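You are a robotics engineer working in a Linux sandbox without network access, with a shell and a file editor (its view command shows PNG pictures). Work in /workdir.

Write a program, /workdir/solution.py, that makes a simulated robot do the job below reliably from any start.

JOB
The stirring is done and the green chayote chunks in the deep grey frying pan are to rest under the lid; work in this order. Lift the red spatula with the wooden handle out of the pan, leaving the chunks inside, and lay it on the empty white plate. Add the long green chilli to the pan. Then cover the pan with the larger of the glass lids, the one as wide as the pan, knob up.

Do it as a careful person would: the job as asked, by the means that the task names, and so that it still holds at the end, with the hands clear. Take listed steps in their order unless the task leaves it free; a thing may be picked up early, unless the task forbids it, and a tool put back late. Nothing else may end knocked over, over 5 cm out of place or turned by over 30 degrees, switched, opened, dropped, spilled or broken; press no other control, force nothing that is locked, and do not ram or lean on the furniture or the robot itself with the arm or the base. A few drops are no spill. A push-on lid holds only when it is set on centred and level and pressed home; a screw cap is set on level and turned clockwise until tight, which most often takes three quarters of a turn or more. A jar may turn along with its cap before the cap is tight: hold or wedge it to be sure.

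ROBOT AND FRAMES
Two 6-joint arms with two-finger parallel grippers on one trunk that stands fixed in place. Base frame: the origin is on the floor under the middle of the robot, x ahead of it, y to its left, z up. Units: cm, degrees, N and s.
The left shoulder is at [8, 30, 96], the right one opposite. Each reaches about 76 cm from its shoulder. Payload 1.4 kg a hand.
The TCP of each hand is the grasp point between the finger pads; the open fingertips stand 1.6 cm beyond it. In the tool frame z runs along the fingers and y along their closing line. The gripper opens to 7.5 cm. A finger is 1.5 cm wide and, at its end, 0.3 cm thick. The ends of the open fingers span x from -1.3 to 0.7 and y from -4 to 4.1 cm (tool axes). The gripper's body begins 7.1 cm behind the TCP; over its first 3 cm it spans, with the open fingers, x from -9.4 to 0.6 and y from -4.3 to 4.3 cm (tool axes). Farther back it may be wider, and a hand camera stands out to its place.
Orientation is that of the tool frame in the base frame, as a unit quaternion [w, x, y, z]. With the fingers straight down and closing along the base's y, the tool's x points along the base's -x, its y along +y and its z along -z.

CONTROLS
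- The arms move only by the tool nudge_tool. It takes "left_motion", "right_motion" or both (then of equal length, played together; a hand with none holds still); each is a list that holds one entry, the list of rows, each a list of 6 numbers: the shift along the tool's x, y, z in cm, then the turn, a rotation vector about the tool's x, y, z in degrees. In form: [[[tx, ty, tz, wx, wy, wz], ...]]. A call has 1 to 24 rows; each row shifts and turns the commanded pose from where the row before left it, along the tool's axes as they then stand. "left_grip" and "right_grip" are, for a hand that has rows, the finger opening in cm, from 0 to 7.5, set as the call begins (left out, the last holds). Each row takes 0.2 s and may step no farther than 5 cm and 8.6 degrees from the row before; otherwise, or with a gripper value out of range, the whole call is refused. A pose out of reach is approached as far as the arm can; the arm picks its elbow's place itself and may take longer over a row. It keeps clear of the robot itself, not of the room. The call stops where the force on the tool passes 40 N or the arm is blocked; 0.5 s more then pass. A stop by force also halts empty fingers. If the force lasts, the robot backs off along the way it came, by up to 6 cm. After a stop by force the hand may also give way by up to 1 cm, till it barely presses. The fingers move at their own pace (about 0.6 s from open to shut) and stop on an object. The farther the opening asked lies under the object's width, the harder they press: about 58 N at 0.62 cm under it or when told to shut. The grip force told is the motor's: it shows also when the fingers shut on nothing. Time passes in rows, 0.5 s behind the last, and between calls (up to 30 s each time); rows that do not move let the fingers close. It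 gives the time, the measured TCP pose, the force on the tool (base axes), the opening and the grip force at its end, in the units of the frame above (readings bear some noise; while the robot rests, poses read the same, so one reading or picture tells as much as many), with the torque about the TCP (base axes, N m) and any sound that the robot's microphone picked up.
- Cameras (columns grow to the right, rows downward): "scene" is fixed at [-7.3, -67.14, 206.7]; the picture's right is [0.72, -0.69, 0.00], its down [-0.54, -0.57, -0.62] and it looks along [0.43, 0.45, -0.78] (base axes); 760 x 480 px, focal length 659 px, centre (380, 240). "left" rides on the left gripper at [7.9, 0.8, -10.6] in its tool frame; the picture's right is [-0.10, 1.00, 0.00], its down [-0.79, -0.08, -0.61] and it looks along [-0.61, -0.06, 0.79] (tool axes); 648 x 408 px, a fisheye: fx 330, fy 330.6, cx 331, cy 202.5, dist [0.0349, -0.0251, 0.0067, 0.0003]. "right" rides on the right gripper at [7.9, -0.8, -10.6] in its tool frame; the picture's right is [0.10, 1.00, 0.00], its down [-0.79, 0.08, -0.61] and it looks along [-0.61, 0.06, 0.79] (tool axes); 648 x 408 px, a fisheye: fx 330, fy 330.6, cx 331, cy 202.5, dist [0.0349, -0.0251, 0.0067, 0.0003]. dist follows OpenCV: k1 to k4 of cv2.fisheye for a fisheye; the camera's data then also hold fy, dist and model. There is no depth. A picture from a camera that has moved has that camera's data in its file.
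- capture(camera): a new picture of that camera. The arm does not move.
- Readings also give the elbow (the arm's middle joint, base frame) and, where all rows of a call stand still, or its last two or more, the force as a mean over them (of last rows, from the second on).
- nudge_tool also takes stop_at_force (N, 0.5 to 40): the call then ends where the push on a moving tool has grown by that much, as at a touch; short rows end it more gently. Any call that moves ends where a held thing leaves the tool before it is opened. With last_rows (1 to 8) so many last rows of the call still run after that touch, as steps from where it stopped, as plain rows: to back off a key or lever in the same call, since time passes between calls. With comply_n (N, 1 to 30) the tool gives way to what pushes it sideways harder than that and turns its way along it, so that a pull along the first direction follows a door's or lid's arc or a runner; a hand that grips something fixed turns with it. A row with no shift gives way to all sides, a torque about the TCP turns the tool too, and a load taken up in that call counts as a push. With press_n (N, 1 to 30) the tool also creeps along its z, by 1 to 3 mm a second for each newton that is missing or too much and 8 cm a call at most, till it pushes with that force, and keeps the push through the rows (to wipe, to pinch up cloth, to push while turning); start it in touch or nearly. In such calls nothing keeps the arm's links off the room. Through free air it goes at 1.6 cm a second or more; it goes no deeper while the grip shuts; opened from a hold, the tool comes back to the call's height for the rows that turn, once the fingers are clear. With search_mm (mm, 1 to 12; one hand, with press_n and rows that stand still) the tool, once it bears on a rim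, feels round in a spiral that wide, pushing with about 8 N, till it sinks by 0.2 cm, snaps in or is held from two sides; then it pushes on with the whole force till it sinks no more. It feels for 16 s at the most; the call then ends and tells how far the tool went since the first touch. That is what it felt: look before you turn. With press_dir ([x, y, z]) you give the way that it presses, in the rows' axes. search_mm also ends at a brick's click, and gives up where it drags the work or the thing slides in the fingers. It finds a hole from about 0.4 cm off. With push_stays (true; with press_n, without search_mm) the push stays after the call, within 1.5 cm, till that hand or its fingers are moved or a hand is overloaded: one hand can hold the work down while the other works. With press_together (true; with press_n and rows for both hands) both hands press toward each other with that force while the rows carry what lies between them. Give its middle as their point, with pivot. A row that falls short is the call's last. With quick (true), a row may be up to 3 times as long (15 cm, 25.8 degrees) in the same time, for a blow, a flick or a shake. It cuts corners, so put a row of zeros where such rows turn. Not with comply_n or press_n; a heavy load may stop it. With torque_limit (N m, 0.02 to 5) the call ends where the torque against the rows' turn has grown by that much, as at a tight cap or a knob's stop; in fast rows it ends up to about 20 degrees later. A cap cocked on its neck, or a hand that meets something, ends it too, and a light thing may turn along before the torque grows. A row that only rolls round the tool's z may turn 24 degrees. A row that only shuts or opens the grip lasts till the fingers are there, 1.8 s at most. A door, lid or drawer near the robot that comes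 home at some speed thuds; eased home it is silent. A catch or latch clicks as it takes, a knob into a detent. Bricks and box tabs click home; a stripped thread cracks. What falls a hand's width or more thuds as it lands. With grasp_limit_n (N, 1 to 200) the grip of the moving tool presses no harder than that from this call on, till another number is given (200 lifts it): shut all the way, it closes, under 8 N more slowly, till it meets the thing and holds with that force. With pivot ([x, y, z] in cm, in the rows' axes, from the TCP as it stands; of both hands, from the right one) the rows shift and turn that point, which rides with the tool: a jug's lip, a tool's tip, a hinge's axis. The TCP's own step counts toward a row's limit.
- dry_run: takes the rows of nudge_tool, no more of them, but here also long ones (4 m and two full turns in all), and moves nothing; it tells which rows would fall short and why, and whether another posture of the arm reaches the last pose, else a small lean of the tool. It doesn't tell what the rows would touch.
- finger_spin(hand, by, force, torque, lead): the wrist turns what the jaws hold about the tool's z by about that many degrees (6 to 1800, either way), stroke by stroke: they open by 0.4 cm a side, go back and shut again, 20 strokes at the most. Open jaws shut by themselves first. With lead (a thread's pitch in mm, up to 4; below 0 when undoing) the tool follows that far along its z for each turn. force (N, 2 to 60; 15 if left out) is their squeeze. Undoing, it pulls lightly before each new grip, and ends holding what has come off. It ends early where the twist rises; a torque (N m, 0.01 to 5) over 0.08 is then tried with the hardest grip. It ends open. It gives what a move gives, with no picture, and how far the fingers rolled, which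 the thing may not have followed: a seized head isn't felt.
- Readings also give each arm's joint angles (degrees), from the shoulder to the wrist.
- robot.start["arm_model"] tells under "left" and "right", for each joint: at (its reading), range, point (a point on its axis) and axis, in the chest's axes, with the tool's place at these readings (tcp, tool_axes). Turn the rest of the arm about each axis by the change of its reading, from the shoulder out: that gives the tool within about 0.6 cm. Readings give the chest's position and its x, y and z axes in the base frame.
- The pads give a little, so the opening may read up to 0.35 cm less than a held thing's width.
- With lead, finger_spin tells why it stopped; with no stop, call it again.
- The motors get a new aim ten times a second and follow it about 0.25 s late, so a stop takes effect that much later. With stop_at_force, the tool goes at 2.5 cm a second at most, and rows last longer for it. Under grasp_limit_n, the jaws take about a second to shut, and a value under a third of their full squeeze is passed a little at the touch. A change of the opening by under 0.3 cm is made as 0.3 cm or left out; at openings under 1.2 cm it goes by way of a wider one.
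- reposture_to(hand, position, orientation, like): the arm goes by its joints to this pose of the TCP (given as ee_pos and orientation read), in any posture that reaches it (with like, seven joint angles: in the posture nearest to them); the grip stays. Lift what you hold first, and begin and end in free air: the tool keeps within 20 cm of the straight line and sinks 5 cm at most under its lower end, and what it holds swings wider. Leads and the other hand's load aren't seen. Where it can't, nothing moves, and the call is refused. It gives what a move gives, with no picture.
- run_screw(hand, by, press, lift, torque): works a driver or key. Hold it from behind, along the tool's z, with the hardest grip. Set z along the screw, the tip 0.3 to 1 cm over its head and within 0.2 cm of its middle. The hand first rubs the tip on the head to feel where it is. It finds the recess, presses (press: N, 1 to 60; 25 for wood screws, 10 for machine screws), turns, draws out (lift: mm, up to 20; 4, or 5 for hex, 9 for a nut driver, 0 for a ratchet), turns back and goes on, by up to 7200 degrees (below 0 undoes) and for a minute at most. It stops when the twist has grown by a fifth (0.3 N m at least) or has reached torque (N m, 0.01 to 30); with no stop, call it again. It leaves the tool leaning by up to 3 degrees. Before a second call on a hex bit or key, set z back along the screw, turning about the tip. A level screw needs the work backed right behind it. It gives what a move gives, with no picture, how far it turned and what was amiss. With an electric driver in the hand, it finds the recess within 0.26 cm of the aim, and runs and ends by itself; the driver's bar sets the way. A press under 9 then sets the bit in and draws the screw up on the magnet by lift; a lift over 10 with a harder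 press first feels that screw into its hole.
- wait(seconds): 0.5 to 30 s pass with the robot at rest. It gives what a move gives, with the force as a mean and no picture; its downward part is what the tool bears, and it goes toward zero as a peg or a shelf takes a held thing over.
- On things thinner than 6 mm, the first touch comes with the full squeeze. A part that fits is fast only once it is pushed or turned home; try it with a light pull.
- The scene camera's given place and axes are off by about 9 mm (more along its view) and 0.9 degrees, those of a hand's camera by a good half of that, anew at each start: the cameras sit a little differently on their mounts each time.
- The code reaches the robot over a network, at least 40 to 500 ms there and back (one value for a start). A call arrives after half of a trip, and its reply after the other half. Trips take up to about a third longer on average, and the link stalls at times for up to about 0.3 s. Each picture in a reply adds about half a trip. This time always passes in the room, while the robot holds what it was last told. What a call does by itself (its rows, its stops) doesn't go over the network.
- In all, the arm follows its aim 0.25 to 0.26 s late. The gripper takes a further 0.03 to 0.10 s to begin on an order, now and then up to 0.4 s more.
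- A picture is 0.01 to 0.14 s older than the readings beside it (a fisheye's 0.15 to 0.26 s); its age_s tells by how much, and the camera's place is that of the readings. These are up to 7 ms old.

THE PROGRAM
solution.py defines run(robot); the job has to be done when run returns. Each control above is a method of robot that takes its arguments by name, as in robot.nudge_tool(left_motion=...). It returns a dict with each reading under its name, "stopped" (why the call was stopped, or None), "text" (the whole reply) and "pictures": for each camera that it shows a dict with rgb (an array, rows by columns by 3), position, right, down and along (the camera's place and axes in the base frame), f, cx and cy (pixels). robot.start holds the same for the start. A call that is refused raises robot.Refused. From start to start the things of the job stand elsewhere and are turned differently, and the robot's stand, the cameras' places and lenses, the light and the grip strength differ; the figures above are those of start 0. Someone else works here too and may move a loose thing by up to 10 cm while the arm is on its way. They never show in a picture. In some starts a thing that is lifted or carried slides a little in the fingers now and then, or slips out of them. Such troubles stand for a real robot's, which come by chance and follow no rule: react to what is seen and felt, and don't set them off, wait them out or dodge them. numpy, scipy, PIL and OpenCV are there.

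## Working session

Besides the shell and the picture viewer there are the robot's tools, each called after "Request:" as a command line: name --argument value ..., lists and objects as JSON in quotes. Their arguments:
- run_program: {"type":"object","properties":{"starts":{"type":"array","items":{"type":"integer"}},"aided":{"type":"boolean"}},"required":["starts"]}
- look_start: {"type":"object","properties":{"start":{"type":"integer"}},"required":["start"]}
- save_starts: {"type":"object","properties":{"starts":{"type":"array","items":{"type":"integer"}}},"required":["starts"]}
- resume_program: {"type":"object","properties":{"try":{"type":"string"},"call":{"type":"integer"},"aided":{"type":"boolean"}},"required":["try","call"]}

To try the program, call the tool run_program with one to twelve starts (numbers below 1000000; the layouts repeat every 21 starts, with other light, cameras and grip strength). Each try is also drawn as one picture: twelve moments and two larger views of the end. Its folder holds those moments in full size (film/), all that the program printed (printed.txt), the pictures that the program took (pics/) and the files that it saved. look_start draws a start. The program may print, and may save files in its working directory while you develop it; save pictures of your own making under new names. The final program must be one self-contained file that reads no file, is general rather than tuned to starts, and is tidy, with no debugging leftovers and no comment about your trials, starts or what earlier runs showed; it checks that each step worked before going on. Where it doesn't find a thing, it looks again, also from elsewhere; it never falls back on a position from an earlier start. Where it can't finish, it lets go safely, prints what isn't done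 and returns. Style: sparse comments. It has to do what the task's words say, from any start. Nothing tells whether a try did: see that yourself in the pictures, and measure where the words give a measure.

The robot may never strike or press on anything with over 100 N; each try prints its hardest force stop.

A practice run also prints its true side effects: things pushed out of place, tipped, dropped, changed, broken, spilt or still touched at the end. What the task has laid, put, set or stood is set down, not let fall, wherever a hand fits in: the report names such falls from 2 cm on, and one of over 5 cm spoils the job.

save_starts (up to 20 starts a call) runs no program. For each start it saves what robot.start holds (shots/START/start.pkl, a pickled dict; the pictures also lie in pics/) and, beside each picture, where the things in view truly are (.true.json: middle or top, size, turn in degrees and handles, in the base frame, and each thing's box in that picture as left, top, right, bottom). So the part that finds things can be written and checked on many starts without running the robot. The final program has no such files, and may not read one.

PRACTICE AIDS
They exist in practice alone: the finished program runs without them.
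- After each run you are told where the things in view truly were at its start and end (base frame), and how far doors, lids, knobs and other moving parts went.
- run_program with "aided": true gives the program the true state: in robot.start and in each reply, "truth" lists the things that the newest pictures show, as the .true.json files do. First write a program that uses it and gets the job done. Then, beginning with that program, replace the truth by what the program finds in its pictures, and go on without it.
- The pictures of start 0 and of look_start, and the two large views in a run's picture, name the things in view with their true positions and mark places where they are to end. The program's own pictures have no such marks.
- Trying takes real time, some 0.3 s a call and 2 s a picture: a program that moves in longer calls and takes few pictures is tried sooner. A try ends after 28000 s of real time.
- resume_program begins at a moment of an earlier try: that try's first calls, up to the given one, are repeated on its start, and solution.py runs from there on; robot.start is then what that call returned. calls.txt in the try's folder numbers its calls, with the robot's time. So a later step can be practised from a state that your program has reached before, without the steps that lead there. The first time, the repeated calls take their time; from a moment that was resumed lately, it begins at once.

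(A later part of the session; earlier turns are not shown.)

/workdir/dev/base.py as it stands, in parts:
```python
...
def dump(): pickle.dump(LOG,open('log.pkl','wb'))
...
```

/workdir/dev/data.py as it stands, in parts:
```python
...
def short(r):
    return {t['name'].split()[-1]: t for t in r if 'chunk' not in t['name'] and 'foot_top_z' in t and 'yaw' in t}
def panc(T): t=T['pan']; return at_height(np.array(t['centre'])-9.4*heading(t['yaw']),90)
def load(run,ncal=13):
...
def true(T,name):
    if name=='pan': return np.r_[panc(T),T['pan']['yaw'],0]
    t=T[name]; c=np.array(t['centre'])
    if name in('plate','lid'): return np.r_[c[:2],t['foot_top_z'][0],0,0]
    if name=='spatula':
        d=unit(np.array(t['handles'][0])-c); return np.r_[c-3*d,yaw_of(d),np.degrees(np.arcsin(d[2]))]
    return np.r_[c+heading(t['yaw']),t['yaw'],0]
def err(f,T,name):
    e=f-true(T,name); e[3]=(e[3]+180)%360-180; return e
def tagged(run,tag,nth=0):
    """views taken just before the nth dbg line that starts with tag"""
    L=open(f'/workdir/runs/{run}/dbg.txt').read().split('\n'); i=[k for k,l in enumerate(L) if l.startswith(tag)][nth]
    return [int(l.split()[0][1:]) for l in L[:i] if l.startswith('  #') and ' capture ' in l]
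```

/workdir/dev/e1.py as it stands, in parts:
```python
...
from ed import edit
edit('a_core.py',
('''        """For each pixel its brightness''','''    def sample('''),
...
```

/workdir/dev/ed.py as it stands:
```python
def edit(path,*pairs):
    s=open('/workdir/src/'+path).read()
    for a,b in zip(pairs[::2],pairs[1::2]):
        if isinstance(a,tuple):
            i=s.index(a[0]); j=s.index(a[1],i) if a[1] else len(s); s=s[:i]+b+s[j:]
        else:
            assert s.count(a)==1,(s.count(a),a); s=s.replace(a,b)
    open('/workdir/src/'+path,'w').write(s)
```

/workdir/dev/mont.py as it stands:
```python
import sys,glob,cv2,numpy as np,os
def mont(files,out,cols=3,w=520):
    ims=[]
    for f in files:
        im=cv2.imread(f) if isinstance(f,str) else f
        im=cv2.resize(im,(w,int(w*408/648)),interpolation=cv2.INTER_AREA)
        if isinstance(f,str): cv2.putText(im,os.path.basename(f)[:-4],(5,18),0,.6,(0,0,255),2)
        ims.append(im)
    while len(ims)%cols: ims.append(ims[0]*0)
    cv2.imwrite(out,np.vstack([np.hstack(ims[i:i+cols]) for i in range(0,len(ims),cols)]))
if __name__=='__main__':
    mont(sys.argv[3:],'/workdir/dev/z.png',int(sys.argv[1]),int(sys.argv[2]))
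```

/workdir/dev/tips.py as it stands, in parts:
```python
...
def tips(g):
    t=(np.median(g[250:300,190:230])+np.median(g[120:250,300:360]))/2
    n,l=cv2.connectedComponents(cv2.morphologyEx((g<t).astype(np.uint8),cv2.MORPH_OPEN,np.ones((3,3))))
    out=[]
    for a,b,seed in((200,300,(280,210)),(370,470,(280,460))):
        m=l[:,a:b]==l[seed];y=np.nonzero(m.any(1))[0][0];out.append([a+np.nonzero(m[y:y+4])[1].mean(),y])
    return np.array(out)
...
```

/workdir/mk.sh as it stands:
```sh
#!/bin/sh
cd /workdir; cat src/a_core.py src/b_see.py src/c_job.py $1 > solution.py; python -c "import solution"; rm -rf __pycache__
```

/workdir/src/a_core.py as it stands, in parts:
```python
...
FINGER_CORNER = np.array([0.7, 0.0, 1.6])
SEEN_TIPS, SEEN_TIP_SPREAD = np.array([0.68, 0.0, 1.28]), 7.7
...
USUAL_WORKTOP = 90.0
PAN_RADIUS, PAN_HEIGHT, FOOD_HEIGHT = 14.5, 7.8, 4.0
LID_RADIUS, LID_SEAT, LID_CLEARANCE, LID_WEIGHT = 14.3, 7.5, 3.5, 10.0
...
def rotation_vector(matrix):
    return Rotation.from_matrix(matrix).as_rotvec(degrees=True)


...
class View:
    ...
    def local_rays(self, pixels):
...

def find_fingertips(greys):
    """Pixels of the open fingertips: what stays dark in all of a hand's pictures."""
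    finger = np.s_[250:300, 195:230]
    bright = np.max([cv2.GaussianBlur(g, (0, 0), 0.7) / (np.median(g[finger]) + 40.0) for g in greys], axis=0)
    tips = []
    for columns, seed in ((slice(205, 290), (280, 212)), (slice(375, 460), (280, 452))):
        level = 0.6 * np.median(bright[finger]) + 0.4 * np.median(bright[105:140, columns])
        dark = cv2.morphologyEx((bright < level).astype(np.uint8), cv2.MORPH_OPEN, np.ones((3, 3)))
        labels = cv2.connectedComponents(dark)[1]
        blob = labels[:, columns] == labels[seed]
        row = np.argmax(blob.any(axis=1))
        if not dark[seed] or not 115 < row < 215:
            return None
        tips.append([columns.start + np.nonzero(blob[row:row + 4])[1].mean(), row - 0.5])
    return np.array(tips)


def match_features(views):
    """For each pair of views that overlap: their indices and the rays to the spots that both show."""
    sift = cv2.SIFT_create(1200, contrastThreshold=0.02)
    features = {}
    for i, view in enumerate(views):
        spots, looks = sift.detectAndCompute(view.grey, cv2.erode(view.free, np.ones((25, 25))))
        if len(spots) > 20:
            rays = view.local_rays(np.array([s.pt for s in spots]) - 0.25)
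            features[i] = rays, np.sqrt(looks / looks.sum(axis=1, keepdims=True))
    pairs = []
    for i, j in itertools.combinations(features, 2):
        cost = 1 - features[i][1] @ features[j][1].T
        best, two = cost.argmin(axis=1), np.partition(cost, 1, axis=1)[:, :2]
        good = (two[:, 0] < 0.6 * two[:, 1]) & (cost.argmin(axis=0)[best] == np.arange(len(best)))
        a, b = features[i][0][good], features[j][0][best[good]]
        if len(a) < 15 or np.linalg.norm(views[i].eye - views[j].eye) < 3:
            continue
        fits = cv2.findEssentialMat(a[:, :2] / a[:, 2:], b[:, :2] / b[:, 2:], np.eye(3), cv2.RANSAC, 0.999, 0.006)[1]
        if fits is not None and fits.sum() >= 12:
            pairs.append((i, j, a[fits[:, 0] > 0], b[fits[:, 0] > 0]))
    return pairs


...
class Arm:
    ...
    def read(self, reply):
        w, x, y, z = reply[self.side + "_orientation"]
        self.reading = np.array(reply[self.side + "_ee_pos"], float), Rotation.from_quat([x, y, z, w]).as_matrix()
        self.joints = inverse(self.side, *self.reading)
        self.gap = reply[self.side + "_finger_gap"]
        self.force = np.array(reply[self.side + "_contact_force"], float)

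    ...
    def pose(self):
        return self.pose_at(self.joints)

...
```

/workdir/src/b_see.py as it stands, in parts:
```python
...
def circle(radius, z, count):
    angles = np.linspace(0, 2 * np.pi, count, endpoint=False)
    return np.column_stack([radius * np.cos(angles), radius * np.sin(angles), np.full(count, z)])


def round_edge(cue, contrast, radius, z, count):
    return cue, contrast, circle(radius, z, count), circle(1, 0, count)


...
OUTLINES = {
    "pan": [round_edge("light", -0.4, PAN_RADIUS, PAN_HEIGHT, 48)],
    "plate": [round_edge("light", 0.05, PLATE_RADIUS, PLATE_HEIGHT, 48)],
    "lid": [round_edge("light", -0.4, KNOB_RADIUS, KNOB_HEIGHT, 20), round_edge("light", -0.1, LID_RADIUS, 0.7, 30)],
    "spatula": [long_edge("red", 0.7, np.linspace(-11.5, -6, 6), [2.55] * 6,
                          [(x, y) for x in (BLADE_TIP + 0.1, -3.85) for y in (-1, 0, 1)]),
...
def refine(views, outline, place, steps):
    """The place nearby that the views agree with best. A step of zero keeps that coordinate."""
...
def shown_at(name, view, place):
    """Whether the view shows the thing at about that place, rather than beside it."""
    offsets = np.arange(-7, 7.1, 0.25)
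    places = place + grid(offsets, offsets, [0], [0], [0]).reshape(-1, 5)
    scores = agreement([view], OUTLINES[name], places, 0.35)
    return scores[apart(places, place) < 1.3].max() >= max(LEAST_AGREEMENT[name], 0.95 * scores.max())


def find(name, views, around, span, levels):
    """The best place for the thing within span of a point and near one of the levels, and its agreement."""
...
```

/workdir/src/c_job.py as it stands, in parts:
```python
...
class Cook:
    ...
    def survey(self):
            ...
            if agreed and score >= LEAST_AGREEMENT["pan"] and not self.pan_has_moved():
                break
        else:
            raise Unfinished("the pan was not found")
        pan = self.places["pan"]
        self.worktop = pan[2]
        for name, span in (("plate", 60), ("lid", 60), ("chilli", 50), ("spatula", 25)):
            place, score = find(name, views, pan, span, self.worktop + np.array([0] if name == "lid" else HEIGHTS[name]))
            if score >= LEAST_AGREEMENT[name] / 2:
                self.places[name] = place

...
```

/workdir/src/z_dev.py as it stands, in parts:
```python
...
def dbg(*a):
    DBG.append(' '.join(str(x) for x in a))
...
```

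```bash
cd /workdir && cat > dev/c2.py <<'EOF'
import sys; sys.path.insert(0,'/workdir/dev')
from data import *
ims=[]
for s in (2,6,7,9,10,11,12,13,14,15):
    V,arms=load(f'012_start{s}',14); H=[v for v in V if v.arm][:14]
    for a in arms.values():
        W=[a.first_view]+[v for v in H if v.arm is a]; tips=find_fingertips([v.grey for v in W])
        if tips is None: print(s,a.side,None)
        else:
            rays=a.first_view.local_rays(tips)@a.mount_axes.T
            d=np.linalg.lstsq(np.column_stack([-rays[0],rays[1]]),[0,7.7,0],rcond=None)[0]; P=rays*d[:,None]
            print(s,a.side[0],tips.ravel(),d,P[1]-P[0]-[0,7.7,0],a.mount+P.mean(0)-SEEN_TIPS,a.first_view.focal)
        if s in(6,15):
            im=W[3].rgb[...,::-1].copy()
            for p in (tips if tips is not None else []): cv2.circle(im,tuple(p.round().astype(int)),2,(0,0,255),-1)
            ims.append(im)
mont(ims,'/workdir/dev/z.png',2,648)
EOF
python dev/c2.py
```

```text
2 l [254.96 170.5  427.04 155.5 ] [15.03 14.87] [ 0.04 -0.    0.02] [-0.07  0.47  0.49] [330.  330.6]
2 r [229.33 156.5  410.28 169.5 ] [14.19 14.32] [ 0.07 -0.    0.04] [ 0.2  -0.67 -0.18] [330.  330.6]
6 left None
6 r [248.55 149.5  418.66 166.5 ] [14.87 15.32] [-0.09 -0.   -0.05] [0.13 0.16 0.7 ] [330.  330.6]
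7 l [235.14 183.5  411.73 166.5 ] [14.81 14.21] [ 0.09 -0.    0.06] [-0.35 -0.33 -0.2 ] [330.  330.6]
7 r [234.55 152.5  416.81 165.5 ] [14.02 14.29] [ 0.09 -0.    0.05] [ 0.54 -0.22 -0.13] [330.  330.6]
9 l [245.75 166.5  425.31 152.5 ] [14.5  14.21] [-0.05 -0.   -0.03] [0.37 0.34 0.01] [330.  330.6]
9 r [248.71 164.5  420.81 179.5 ] [14.65 15.16] [-0.04 -0.   -0.02] [-0.28  0.08  0.23] [330.  330.6]
10 l [249.17 181.5  424.53 168.5 ] [14.81 14.52] [-0.04 -0.   -0.03] [-0.29  0.18 -0.07] [330.  330.6]
10 r [242.04 154.5  418.54 169.5 ] [14.4  14.76] [-0. -0. -0.] [ 0.07 -0.21  0.13] [330.  330.6]
11 l [245.04 170.5  415.65 155.5 ] [15.26 14.86] [ 0.02 -0.    0.01] [-0.1   0.09  0.56] [330.  330.6]
11 r [244.04 155.5  415.83 170.5 ] [14.77 15.15] [-0.02 -0.   -0.01] [-0.   -0.1   0.49] [330.  330.6]
12 l [243.5  163.5  423.53 146.5 ] [14.47 14.15] [ 0.06 -0.    0.03] [0.42 0.2  0.09] [330.  330.6]
12 r [236.27 160.5  418.9  177.5 ] [13.91 14.25] [-0.07 -0.   -0.05] [ 0.18 -0.04 -0.45] [330.  330.6]
13 l [243.55 175.5  419.67 161.5 ] [14.8 14.4] [-0.02 -0.   -0.01] [-0.01  0.07  0.02] [330.  330.6]
13 r [233.33 146.5  417.25 163.5 ] [13.9  14.15] [-0.05 -0.   -0.03] [ 0.66 -0.41 -0.2 ] [330.  330.6]
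14 l [239.47 173.5  410.33 158.5 ] [15.29 14.75] [ 0.01 -0.    0.01] [-0.21 -0.38  0.48] [330.  330.6]
14 r [238.21 149.5  423.3  165.5 ] [13.73 14.12] [-0.01 -0.   -0.01] [ 0.58  0.04 -0.28] [330.  330.6]
15 l [244.35 174.5  437.73 159.5 ] [13.44 13.27] [-0.03 -0.   -0.02] [ 0.51  0.44 -1.04] [330.  330.6]
15 r [230.   147.5  422.06 163.5 ] [13.32 13.59] [ 0. -0.  0.] [ 0.94 -0.19 -0.73] [330.  330.6]
```

View /workdir/dev/z.png

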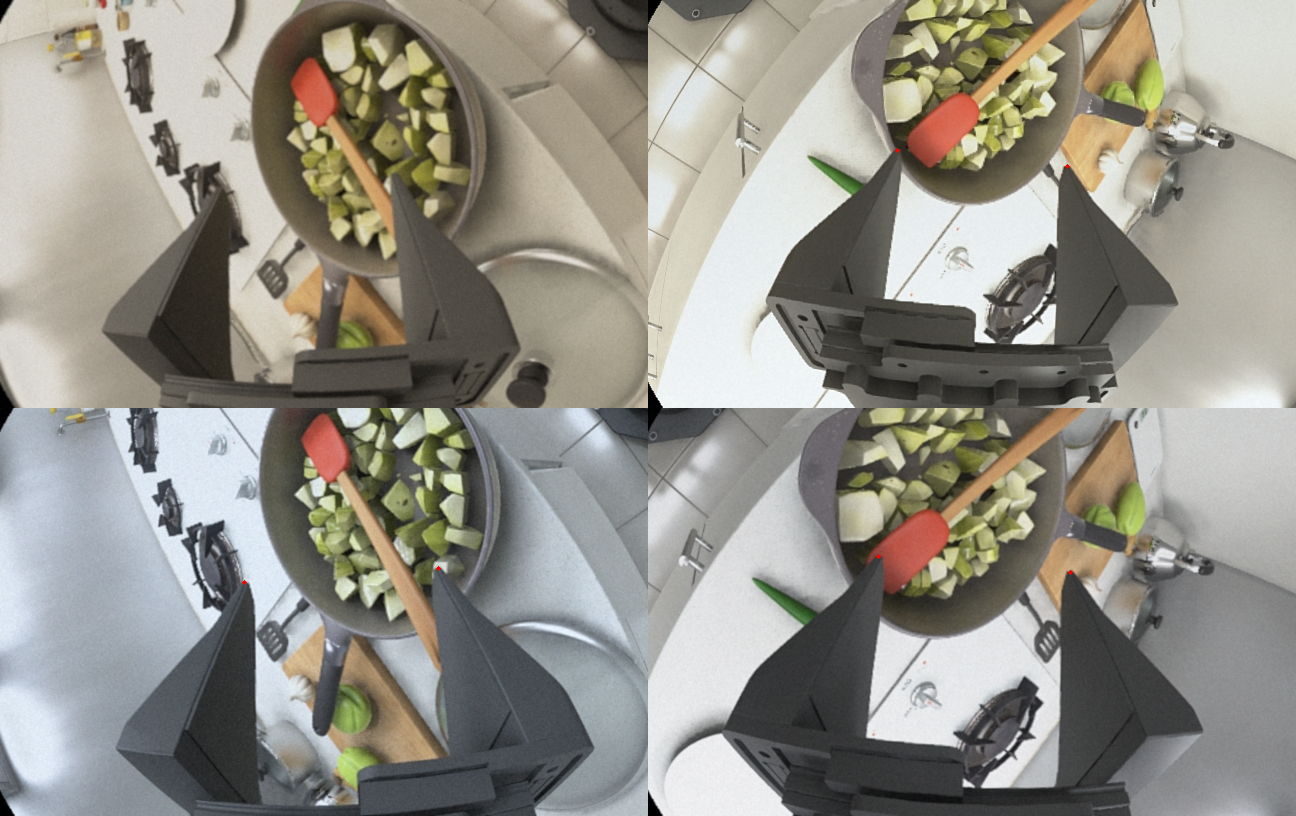

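```bash
cd /workdir && cat > dev/c3.py <<'EOF'
import sys; sys.path.insert(0,'/workdir/dev')
from data import *
G={}
for d in sorted(glob.glob('/workdir/runs/01[02]*')+glob.glob('/workdir/runs/008*[14]')):
    run=d.split('/')[-1]; V,arms=load(run,14); H=[v for v in V if v.arm][:14]
    for a in arms.values(): G[run+a.side[0]]=[v.grey for v in [a.first_view]+[v for v in H if v.arm is a and v.gap>7.3]]
pickle.dump(G,open('/workdir/dev/greys.pkl','wb'))
ims=[]
for k in ('012_start6l','012_start15r','012_start9l'):
    g=np.array([cv2.GaussianBlur(x,(0,0),.7) for x in G[k]]).astype(float); finger=np.s_[250:300,195:230]
    b=np.max([x/(np.median(x[finger])+40) for x in g],0); print([np.median(x[finger]) for x in g])
    for im in (b/b.max()*255,g.max(0),g.mean(0)): ims.append(cv2.cvtColor(im.astype(np.uint8),cv2.COLOR_GRAY2BGR))
mont(ims,'/workdir/dev/z.png',3,430)
EOF
python dev/c3.py
```

```text
[np.float64(49.0), np.float64(49.0), np.float64(52.0), np.float64(46.0), np.float64(64.0), np.float64(73.0), np.float64(76.0), np.float64(52.5)]
[np.float64(64.0), np.float64(88.0), np.float64(74.0), np.float64(70.0), np.float64(64.0), np.float64(63.0), np.float64(64.0), np.float64(68.0)]
[np.float64(49.0), np.float64(44.0), np.float64(56.0), np.float64(47.0), np.float64(56.0), np.float64(68.0), np.float64(73.0), np.float64(56.0)]
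```

View /workdir/dev/z.png

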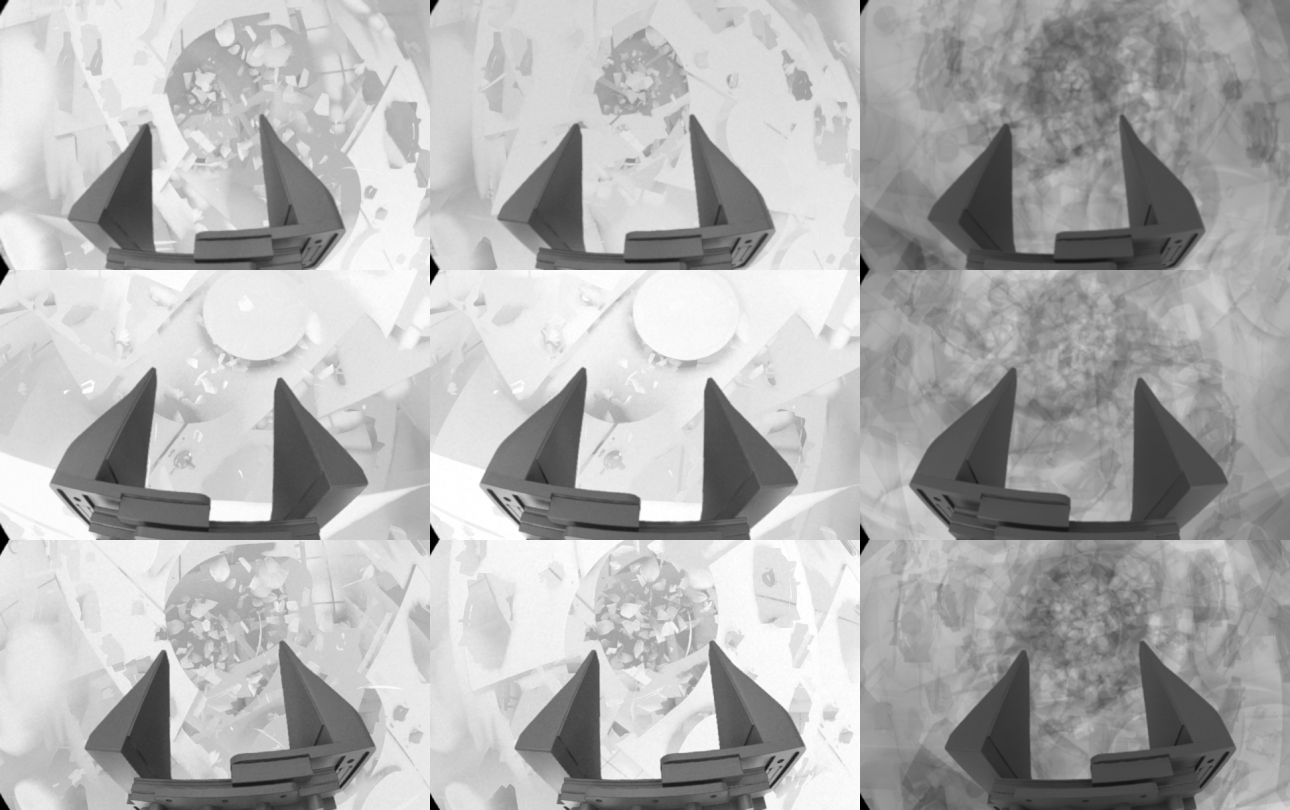

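```bash
cd /workdir && cat > dev/c4.py <<'EOF'
import sys; sys.path.insert(0,'/workdir/dev')
from data import *
from ed import edit
old=find_fingertips
new='''def find_fingertips(greys):
    """Pixels of the open fingertips: the two peaks of what stays dark in all of a hand's pictures."""
    gripper = np.s_[220:, 150:500]
    bright = np.max([cv2.GaussianBlur(g, (0, 0), 0.7) / (np.quantile(g[gripper], 0.2) + 40) for g in greys], axis=0)
    low, high = np.quantile(bright[gripper], 0.2), np.median(bright[100:220, 180:480])
    for share in (0.4, 0.3, 0.5, 0.2, 0.6):
        dark = cv2.morphologyEx((bright < low + share * (high - low)).astype(np.uint8), cv2.MORPH_OPEN, np.ones((3, 3)))
        labels = cv2.connectedComponents(dark)[1]
        rows, columns = np.nonzero(dark & (np.bincount(labels.ravel())[labels] > 5000))
        middle = columns.mean()
        tips = []
        for side in (columns < middle, columns > middle):
            top = rows[side].min()
            tip, below = (columns[side & (rows >= top + down) & (rows < top + down + 4)] for down in (0, 18))
            if np.ptp(tip) < 12 and 8 < np.ptp(below) < 30 and abs(tip.mean() - below.mean()) < 12:
                tips.append([tip.mean(), top - 0.5])
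        if len(tips) == 2:
            return np.array(tips)
    return None


'''
exec(new)
G=pickle.load(open('/workdir/dev/greys.pkl','rb'))
for k,g in G.items():
    a,b=old(g),find_fingertips(g)
    sh=[find_fingertips([cv2.warpAffine(x,np.float32([[1,0,dx],[0,1,dy]]),x.shape[::-1],borderMode=cv2.BORDER_REPLICATE) for x in g]) for dx,dy in ((35,35),(-35,-35))]
    print(k,None if b is None else (b-a).ravel() if a is not None else b.ravel(),[None if s is None else round(float(np.abs(np.abs(s-b)-35).max()),1) for s in sh])
if 'w' in sys.argv: edit('a_core.py',('def find_fingertips','def match_features'),new)
EOF
python dev/c4.py w; rm runs/012_start6/cal.pkl; cat > dev/c5.py <<'EOF'
import sys; sys.path.insert(0,'/workdir/dev')
from data import *
run='012_start6'; V,arms=load(run,14); H=[v for v in V if v.arm][:14]; T=H[0].T
for a in arms.values(): print(a.side[0],a.joint_offsets,rotation_vector(a.mount_turn),a.shift,a.mount+a.camera_to_tips-SEEN_TIPS)
p,s=find('pan',H,panc(T),12,90+np.arange(-6,7)); print(err(p,T,'pan'),s)
for n in('plate','lid'):
    q,s=find(n,H,p,60,[p[2]]); print(n,err(q,T,n),s)
W=[v for v in V if v.n in tagged(run,'FIND lid lll ',0)[-3:]]; q,s=find('lid',W,true(T,'lid'),25,90+np.arange(9)); print(err(q,T,'lid'),s)
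EOF
python dev/c5.py
```

```text
008_start1l [ 0.15 -1.    0.14  0.  ] [1.0, 0.0]
008_start1r [-0.19  0.   -0.06  0.  ] [0.1, 0.1]
008_start4l [-0.07  0.    0.16  0.  ] [0.2, 0.0]
008_start4r [0.17 0.   0.   0.  ] [0.2, 0.0]
010_start0l [-0.02  0.    0.08  0.  ] [0.1, 0.1]
010_start0r [0.09 0.   0.   0.  ] [1.0, 0.2]
010_start20l [-0.29  0.    0.04 -1.  ] [0.3, 0.2]
010_start20r [0.   0.   0.13 0.  ] [0.0, 0.2]
010_start3l [-0.25  0.    0.07  0.  ] [0.1, 0.1]
010_start3r [ 0.21 -1.    0.14  0.  ] [0.1, 0.0]
012_start10l [ 0.33  0.   -0.2  -1.  ] [0.2, 1.0]
012_start10r [-0.21  0.   -0.04  0.  ] [0.1, 0.0]
012_start11l [0.06 0.   0.14 0.  ] [1.0, 0.3]
012_start11r [-0.08  0.    0.17  1.  ] [0.2, 0.2]
012_start12l [-0.23 -1.   -0.29  0.  ] [0.1, 1.0]
012_start12r [ 0.06  0.   -0.02 -1.  ] [0.0, 1.0]
012_start13l [-0.05 -1.    0.    0.  ] [0.2, 0.1]
012_start13r [0.   0.   0.14 0.  ] [0.1, 0.2]
012_start14l [-0.13 -1.    0.2   0.  ] [0.0, 0.2]
012_start14r [0.2  0.   0.15 0.  ] [0.1, 0.0]
012_start15l [-0.14  0.    0.5   0.  ] [0.1, 0.1]
012_start15r [0.27 0.   0.   0.  ] [0.4, 0.0]
012_start2l [0. 0. 0. 0.] [0.0, 0.1]
012_start2r [ 0.    0.   -0.21  0.  ] [0.1, 0.0]
012_start6l [219.6  186.5  395.15 173.5 ] [0.0, 0.1]
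012_start6r [-0.22  0.   -0.09 -1.  ] [0.2, 1.0]
012_start7l [ 0.17 -1.   -0.29 -1.  ] [0.2, 1.0]
012_start7r [ 0.    0.   -0.02  0.  ] [0.1, 0.1]
012_start9l [0.11 0.   0.14 0.  ] [0.3, 0.1]
012_start9r [-0.12  0.    0.    0.  ] [1.0, 0.3]
l [ 0.4   0.59 -0.   -1.52  1.39  3.9 ] [ 0.18 -0.1  -0.02] [-0.62  0.23  0.33] [-0.44 -1.09 -0.32]
r [ 0.29  0.47  0.05 -1.36  1.55 -2.14] [ 0.13 -0.6  -0.25] [-0.44  0.33  0.31] [0.14 0.15 0.71]
[ 0.38  0.31  0.06 -1.    0.  ] 0.45919405817985537
plate [ 0.05 -0.07  0.06  0.    0.  ] 0.4581970631369489
lid [0.68 0.13 0.06 0.   0.  ] 0.33058319250742596
[ 0.12  0.18 -0.06  0.    0.  ] 0.42476752851948596
```

```bash
cd /workdir && cat > dev/c6.py <<'EOF'
import sys,re; sys.path.insert(0,'/workdir/dev')
from data import *
R={}
for s in (2,6,7,9,10,11,12,13,14,15):
    run=f'012_start{s}'; V,arms=load(run,14); H=[v for v in V if v.arm][:14]; T=H[0].T; t=true(T,'pan')
    log=pickle.load(open(f'/workdir/runs/{run}/log.pkl','rb')); L=open(f'/workdir/runs/{run}/dbg.txt').read().split('\n')
    i=[k for k,l in enumerate(L) if l=='> lower'][-1]; n=int(L[i+1].split()[0][1:]); a=arms['left']; out=[]
    est=np.array(re.findall(r'-?[\d.]+',[l for l in L if l.startswith('FIND pan')][0].split('[')[1].split(']')[0]),float)
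    TT={}
    for m in range(n+7):
        TT.update(short(log[m][2].get('truth',[])))
        if m>=n-2 and log[m][0]=='nudge_tool':
            a.read(log[m][2]); k=a.pose[0]+a.pose[1]@FINGER_CORNER; c=np.array(TT['lid']['centre']); out.append(f"{(k-est[:3])[:2]}{c[2]}")
            if m==n+1: R.setdefault('gauge',[]).append((c-k)[:3]); print(s,'gauge',(c-k)[:2],'pan drift',(panc(TT)-t[:3])[:2],TT['lid']['tilt'])
    print('    ctl',*out)
    for k,o in {'light':OUTLINES['pan'],'l14.3':[round_edge('light',-.4,14.3,7.8,96)],'tint':[round_edge('tint',.35,14.5,7.8,96)],'tint14.3':[round_edge('tint',.35,14.3,7.8,96)],'in':[round_edge('light',-.15,13.9,7.8,96)]}.items():
        p,sc=refine(H,o,t+[.3,0,0,0,0],[.5,.5,.5,0,0]); R.setdefault(k,[]).append(np.r_[(p-t)[:3],sc])
for k,v in R.items(): print(k,np.median(v,0),np.std(v,0))
EOF
python dev/c6.py | sed 's/  */ /g'
```

```text
2 gauge [-0.29 0.06] pan drift [ 0.1 -0.1] 1
 ctl [0.01 0.28]103.8 [0.07 0.09]102.0 [-0.03 0.13]101.8 [-0.08 0.08]101.7 [-0.07 0.08]101.6 [-0.07 0.02]101.6 [-0.14 0.12]101.6 [-0.13 0.12]101.6
6 gauge [ 0.61 -0.48] pan drift [ 0.1 -0.1] 3
 ctl [-0.36 0.23]103.0 [-0.18 -0.23]101.9 [-0.2 -0.21]101.8 [-0.14 -0.12]101.8 [-0.22 -0.26]101.8 [-0.24 -0.28]101.7 [-0.32 -0.19]101.7 [-0.36 -0.21]101.6
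7 gauge [-0.02 0.15] pan drift [ 0.1 -0.1] 1
 ctl [-0. 0.2]104.0 [0.13 0.07]102.4 [0.13 0.04]101.9 [0.12 0.09]101.9 [ 0.13 -0.02]101.8 [ 0.16 -0.07]101.8 [0.21 0.18]101.7 [0.17 0.12]101.6
9 gauge [-0.06 0.32] pan drift [ 0.1 -0.1] 1
 ctl [ 0.05 -0. ]103.3 [ 0.17 -0.05]102.4 [ 0.17 -0.08]102.1 [ 0.17 -0.02]101.9 [ 0.1 -0.04]101.8 [ 0.11 -0.05]101.8 [0.16 0.08]101.7 [0.07 0.13]101.6
10 gauge [-0.2 -0.3] pan drift [ 0.1 -0.1] 1
 ctl [ 0.23 -0.03]103.9 [0.07 0.08]102.0 [-0. 0.09]101.8 [0.03 0.05]101.8 [0.04 0.04]101.7 [ 0.2 -0.07]101.7 [ 0.18 -0.04]101.6 [0.19 0.01]101.6
11 gauge [ 0.07 -0.05] pan drift [ 0.1 -0.1] 1
 ctl [0.05 0.04]104.2 [ 0.12 -0.08]102.1 [0.01 0.07]101.9 [0.04 0.09]101.8 [ 0.04 -0. ]101.8 [ 0.11 -0.02]101.7 [0.07 0.09]101.6 [0.16 0.01]101.6
12 gauge [-0.75 0.31] pan drift [0. 0.] 1
 ctl [ 0.15 -0.24]103.0 [-0.02 0.01]102.2 [-0.03 0.01]102.2 [-0.03 -0.01]101.9 [0.01 0.04]101.9 [ 0.2 -0.02]101.7 [ 0.05 -0.03]101.6 [ 0.26 -0.15]101.6
13 gauge [-0.23 0.15] pan drift [ 0.1 -0.1] 1
 ctl [0.23 0.03]104.4 [ 0.3 -0.04]102.1 [-0.08 0.1 ]102.3 [-0.08 0.05]102.2 [0.05 0.01]101.9 [ 0.17 -0.05]101.8 [0.15 0.03]101.7 [0.16 0.03]101.6
14 gauge [-0.44 -0.12] pan drift [0.1 0. ] 1
 ctl [-0.25 0.15]104.7 [-0.06 0.01]103.7 [ 0.1 -0.09]102.4 [ 0.18 -0.12]101.8 [ 0.15 -0.07]101.8 [ 0.19 -0.07]101.7 [0.07 0. ]101.6 [ 0.14 -0.07]101.6
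15 gauge [-0.58 0.11] pan drift [0. 0.] 2
 ctl [-0.11 0.04]104.3 [0.05 0.02]103.2 [0.14 0.01]102.0 [ 0.09 -0.05]101.8 [ 0.08 -0.06]101.8 [ 0.14 -0.11]101.8 [0.07 0.01]101.6 [0.05 0. ]101.6
gauge [-0.22 0.08 -1.09] [0.36 0.24 0.27]
light [ 0.36 0.25 -0.03 0.43] [0.16 0.16 0.18 0.03]
l14.3 [ 0.39 -0.16 -0.13 0.43] [0.2 0.26 0.25 0.03]
tint [ 0.36 0.28 -0.78 0.23] [0.15 0.19 0.33 0.04]
tint14.3 [ 0.36 0.12 -0.41 0.24] [0.21 0.24 0.36 0.04]
in [ 0.17 -0.28 0.25 0.61] [0.11 0.14 0.11 0.04]
```

```bash
cd /workdir && cat > dev/c7.py <<'EOF'
import sys,re; sys.path.insert(0,'/workdir/dev')
from data import *
R={}
for run in [f'012_start{s}' for s in (2,6,7,9,10,11,12,13,14,15)]+['010_start0','010_start3','010_start20']:
    V,arms=load(run,14); H=[v for v in V if v.arm][:14]; T=H[0].T; t=true(T,'pan')
    for ro,ri,zi in ((14.5,13.9,8.0),(14.4,13.9,8.0),(14.4,14.0,8.0),(14.4,14.0,7.8),(14.4,13.8,7.8),(14.45,13.95,7.9)):
        o=[round_edge('light',-.4,ro,7.8,48),round_edge('light',-.15,ri,zi,48)]
        p,sc=refine(H,o,t+[.4,.3,.4,0,0],[.5,.5,.5,0,0]); R.setdefault((ro,ri,zi),[]).append(np.r_[(p-t)[:3],sc])
for k,v in R.items(): print(k,np.mean(v,0),np.std(v,0))
EOF
python dev/c7.py | sed 's/  */ /g'; awk '/> move_spatula/{c++} /> chilli_in/{c=0} c>=1' runs/012_start11/dbg.txt | sed 's/  */ /g; s/ sag.*//' | cut -c1-170 | grep -v -E "capture|FIND" | sed -n '8,42p;47,75p'
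```

```text
(14.5, 13.9, 8.0) [ 0.12 -0.2 -0.01 0.46] [0.1 0.11 0.11 0.03]
(14.4, 13.9, 8.0) [ 0.14 -0.23 -0.02 0.48] [0.15 0.11 0.14 0.03]
(14.4, 14.0, 8.0) [ 0.24 -0.23 -0.13 0.48] [0.14 0.12 0.14 0.03]
(14.4, 14.0, 7.8) [ 0.24 -0.22 0.01 0.47] [0.15 0.12 0.16 0.03]
(14.4, 13.8, 7.8) [-0. -0.13 0.28 0.45] [0.09 0.12 0.09 0.03]
(14.45, 13.95, 7.9) [ 0.17 -0.21 0.03 0.46] [0.15 0.11 0.15 0.03]
 #65 t128.1 r5 [43.88, 4.99, 111.7] F [-1 -1 -1] g 7.49 0 
 #68 t132.2 r9 [51.43, -7.18, 112.33] F [6 4 3] g 7.49 0 
CHOOSE spatula [57.99 2.83 96.36] ylr [ 90. 33. -24.] [ 31. 52. 40. 49. 72. -60.]
 #71 t136.8 r6 [52.81, 2.75, 106.59] F [-9 -5 -5] g 3.78 0 
SHOWN spatula True [-0.06 0.87] 0.89
 #74 t140.2 r5 [56.62, 2.31, 100.63] F [-11 -6 -4] g 3.78 0 
 #75 t141.9 r5 [57.47, 2.89, 97.82] F [-1 0 2] g 3.78 0 
 #76 t143.1 r1 [57.51, 2.97, 96.93] F [-12 -6 -4] g 3.78 0 
 #77 t144.0 r1 [57.57, 3.1, 97.16] F [1 0 1] g 3.78 0 
REACH_FOR spatula [58. 2.84 96.23] [ 0.02 0.01 -0.13]
> take spatula
 #78 t147.6 r7 [57.54, 3.07, 96.78] F [-4 -3 1] g 1.29 7 | spatula [57.4, 5.2, 96.9] y-88 t11 z93.3
 #79 t149.1 r4 [57.52, 3.07, 99.07] F [-1 -1 -2] g 1.29 7 | spatula [57.3, 5.2, 99.1] y-88 t11 z95.5
CARRY [-0.01 -0.01 -0.21]
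 #80 t151.2 r7 [53.29, 3.17, 103.86] F [-4 -3 -5] g 1.29 6 | spatula [53.2, 5.3, 103.9] y-88 t10 z100.5
 #81 t152.4 r2 [52.98, 3.07, 105.26] F [10 7 4] g 1.29 6 | spatula [52.9, 5.2, 105.3] y-88 t11 z101.8
CARRY [ 0.03 -0.03 -0.16]
CHOOSE spatula [ 62.5 -39.75 92.34] ylr [ -7. 30. -13.] [ -7. 51. 47. 49. 100. -6.]
 #82 t157.9 r24 [56.4, -34.26, 105.72] F [-9 1 -7] g 1.29 7 | spatula [59.0, -33.6, 106.3] y-175 t18 z102.1
 #83 t159.5 r4 [57.0, -39.63, 105.28] F [-10 2 -7] g 1.29 6 | spatula [59.6, -39.5, 105.7] y173 t17 z101.9
CARRY [-0.09 0.27 0.33]
 #84 t161.4 r6 [61.43, -40.08, 98.71] F [2 0 1] g 1.29 7 | spatula [63.9, -40.2, 99.1] y172 t17 z95.3
CARRY [-0.22 -0.14 0.78]
SHOWN plate True [0.69 0.19] 0.32
PLATE_HAS_MOVED False
> lower
 #87 t164.9 r6 [62.27, -39.94, 93.67] F [ 6 -1 2] g 1.29 6 | spatula [64.9, -40.1, 93.9] y172 t17 z91.6
 #88 t165.9 r1 [62.26, -39.97, 93.09] F [-1 -1 -1] g 1.25 6 | spatula [64.9, -40.1, 93.2] y171 t19 z91.8
 #89 t166.8 r1 [62.3, -39.98, 93.12] F [11 -1 2] g 1.25 6 
> let_go
 #90 t168.2 r3 [62.23, -40.08, 93.05] F [ 7 -1 2] g 1.25 6 
 #91 t170.1 r5 [62.27, -40.12, 93.4] F [ 1 -1 2] g 3.47 0 | spatula [64.9, -39.9, 92.6] y170 t2 z91.9
> spatula_on_plate
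 #92 t172.4 r8 [57.61, -40.02, 104.71] F [-7 1 -4] g 3.47 0 
 #93 t176.2 r15 [54.16, -35.79, 112.54] F [6 1 3] g 7.45 0 
 #105 t196.2 r24 [43.94, -12.17, 107.76] F [4 3 4] g 7.45 0 
 #106 t198.4 r7 [47.1, -11.24, 109.29] F [-4 -1 -3] g 7.45 0 
 #109 t205.4 r24 [49.08, -24.78, 108.13] F [2 0 2] g 7.45 0 
 #110 t207.1 r4 [51.04, -25.39, 109.04] F [4 0 3] g 7.45 0 
CHOOSE chilli [ 56.12 -17. 91.6 ] ylr [ 1. 30. 0.] [16. 36. 73. 39. 96. 12.]
 #113 t212.9 r16 [55.76, -17.0, 103.96] F [-7 -3 -4] g 4.17 0 
SHOWN chilli True [0.31 0.18] 0.84
 #116 t216.3 r5 [54.62, -16.84, 94.3] F [11 3 2] g 4.17 0 
 #117 t217.9 r4 [55.88, -16.74, 93.53] F [0 0 2] g 4.17 0 
 #118 t219.0 r2 [55.86, -16.82, 92.49] F [-7 -2 0] g 4.17 0 
 #119 t219.9 r1 [55.76, -16.85, 92.09] F [-11 -3 -1] g 4.17 0 
REACH_FOR chilli [ 56.03 -17.02 91.49] [-0.09 -0.02 -0.11]
> take chilli
 #120 t223.7 r7 [55.74, -16.79, 92.11] F [-3 0 0] g 1.76 10 
 #121 t226.3 r9 [55.59, -16.91, 103.53] F [-13 -4 -7] g 1.76 10 | chilli [54.9, -17.0, 102.5] y0 t0 z101.4
CARRY [-0. -0.08 -0.17]
CHOOSE chilli [54.65 0.16 95.27] ylr [ 2. 25. 20.] [28. 49. 44. 53. 83. 32.]
 #122 t229.5 r11 [49.83, 0.29, 104.13] F [5 3 3] g 1.76 10 | chilli [49.3, -0.1, 102.8] y2 t19 z100.8
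 #123 t230.5 r1 [49.63, 0.34, 105.12] F [3 0 1] g 1.76 10 | chilli [49.1, 0.0, 103.7] y3 t20 z101.8
CARRY [ 0.04 -0.04 0.01]
PAN_HAS_MOVED False [58.12 2.38 89.94 36. 0. ]
> lower
 #125 t233.8 r11 [54.04, 0.6, 97.25] F [8 4 3] g 1.76 10 | chilli [53.4, 0.5, 95.9] y3 t20 z94.0
 #126 t235.0 r2 [54.19, 0.49, 96.34] F [-2 0 -1] g 1.72 10 | chilli [53.5, 0.5, 94.8] y2 t18 z93.4
 #127 t236.2 r2 [54.28, 0.51, 96.12] F [8 5 3] g 1.72 10 | chilli [53.6, 0.5, 94.5] y1 t18 z92.9
> let_go
 #128 t237.3 r2 [54.24, 0.53, 96.07] F [-5 -2 -3] g 1.72 9 
 #129 t239.2 r5 [54.25, 0.61, 96.24] F [ 0 -1 0] g 3.94 0 | chilli [53.6, -0.5, 94.2] y4 t65 z92.4
```

```bash
cd /workdir && cat > dev/e4.py <<'EOF'
import sys; sys.path.insert(0,'/workdir/dev')
from ed import edit
edit('a_core.py','PAN_RADIUS, PAN_HEIGHT, FOOD_HEIGHT = 14.5, 7.8, 4.0','PAN_RADIUS, PAN_WALL, PAN_HEIGHT, FOOD_HEIGHT = 14.4, 0.4, 7.8, 4.0')
edit('b_see.py','''    "pan": [round_edge("light", -0.4, PAN_RADIUS, PAN_HEIGHT, 48)],''','''    "pan": [round_edge("light", -0.4, PAN_RADIUS, PAN_HEIGHT, 48),
            round_edge("light", -0.15, PAN_RADIUS - PAN_WALL, PAN_HEIGHT, 48)],''')
edit('c_job.py','LEAST_AGREEMENT[name] / 2','LEAST_AGREEMENT[name]')
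EOF
python dev/e4.py && ./mk.sh src/z_dev.py
```

```text
(no output)
```

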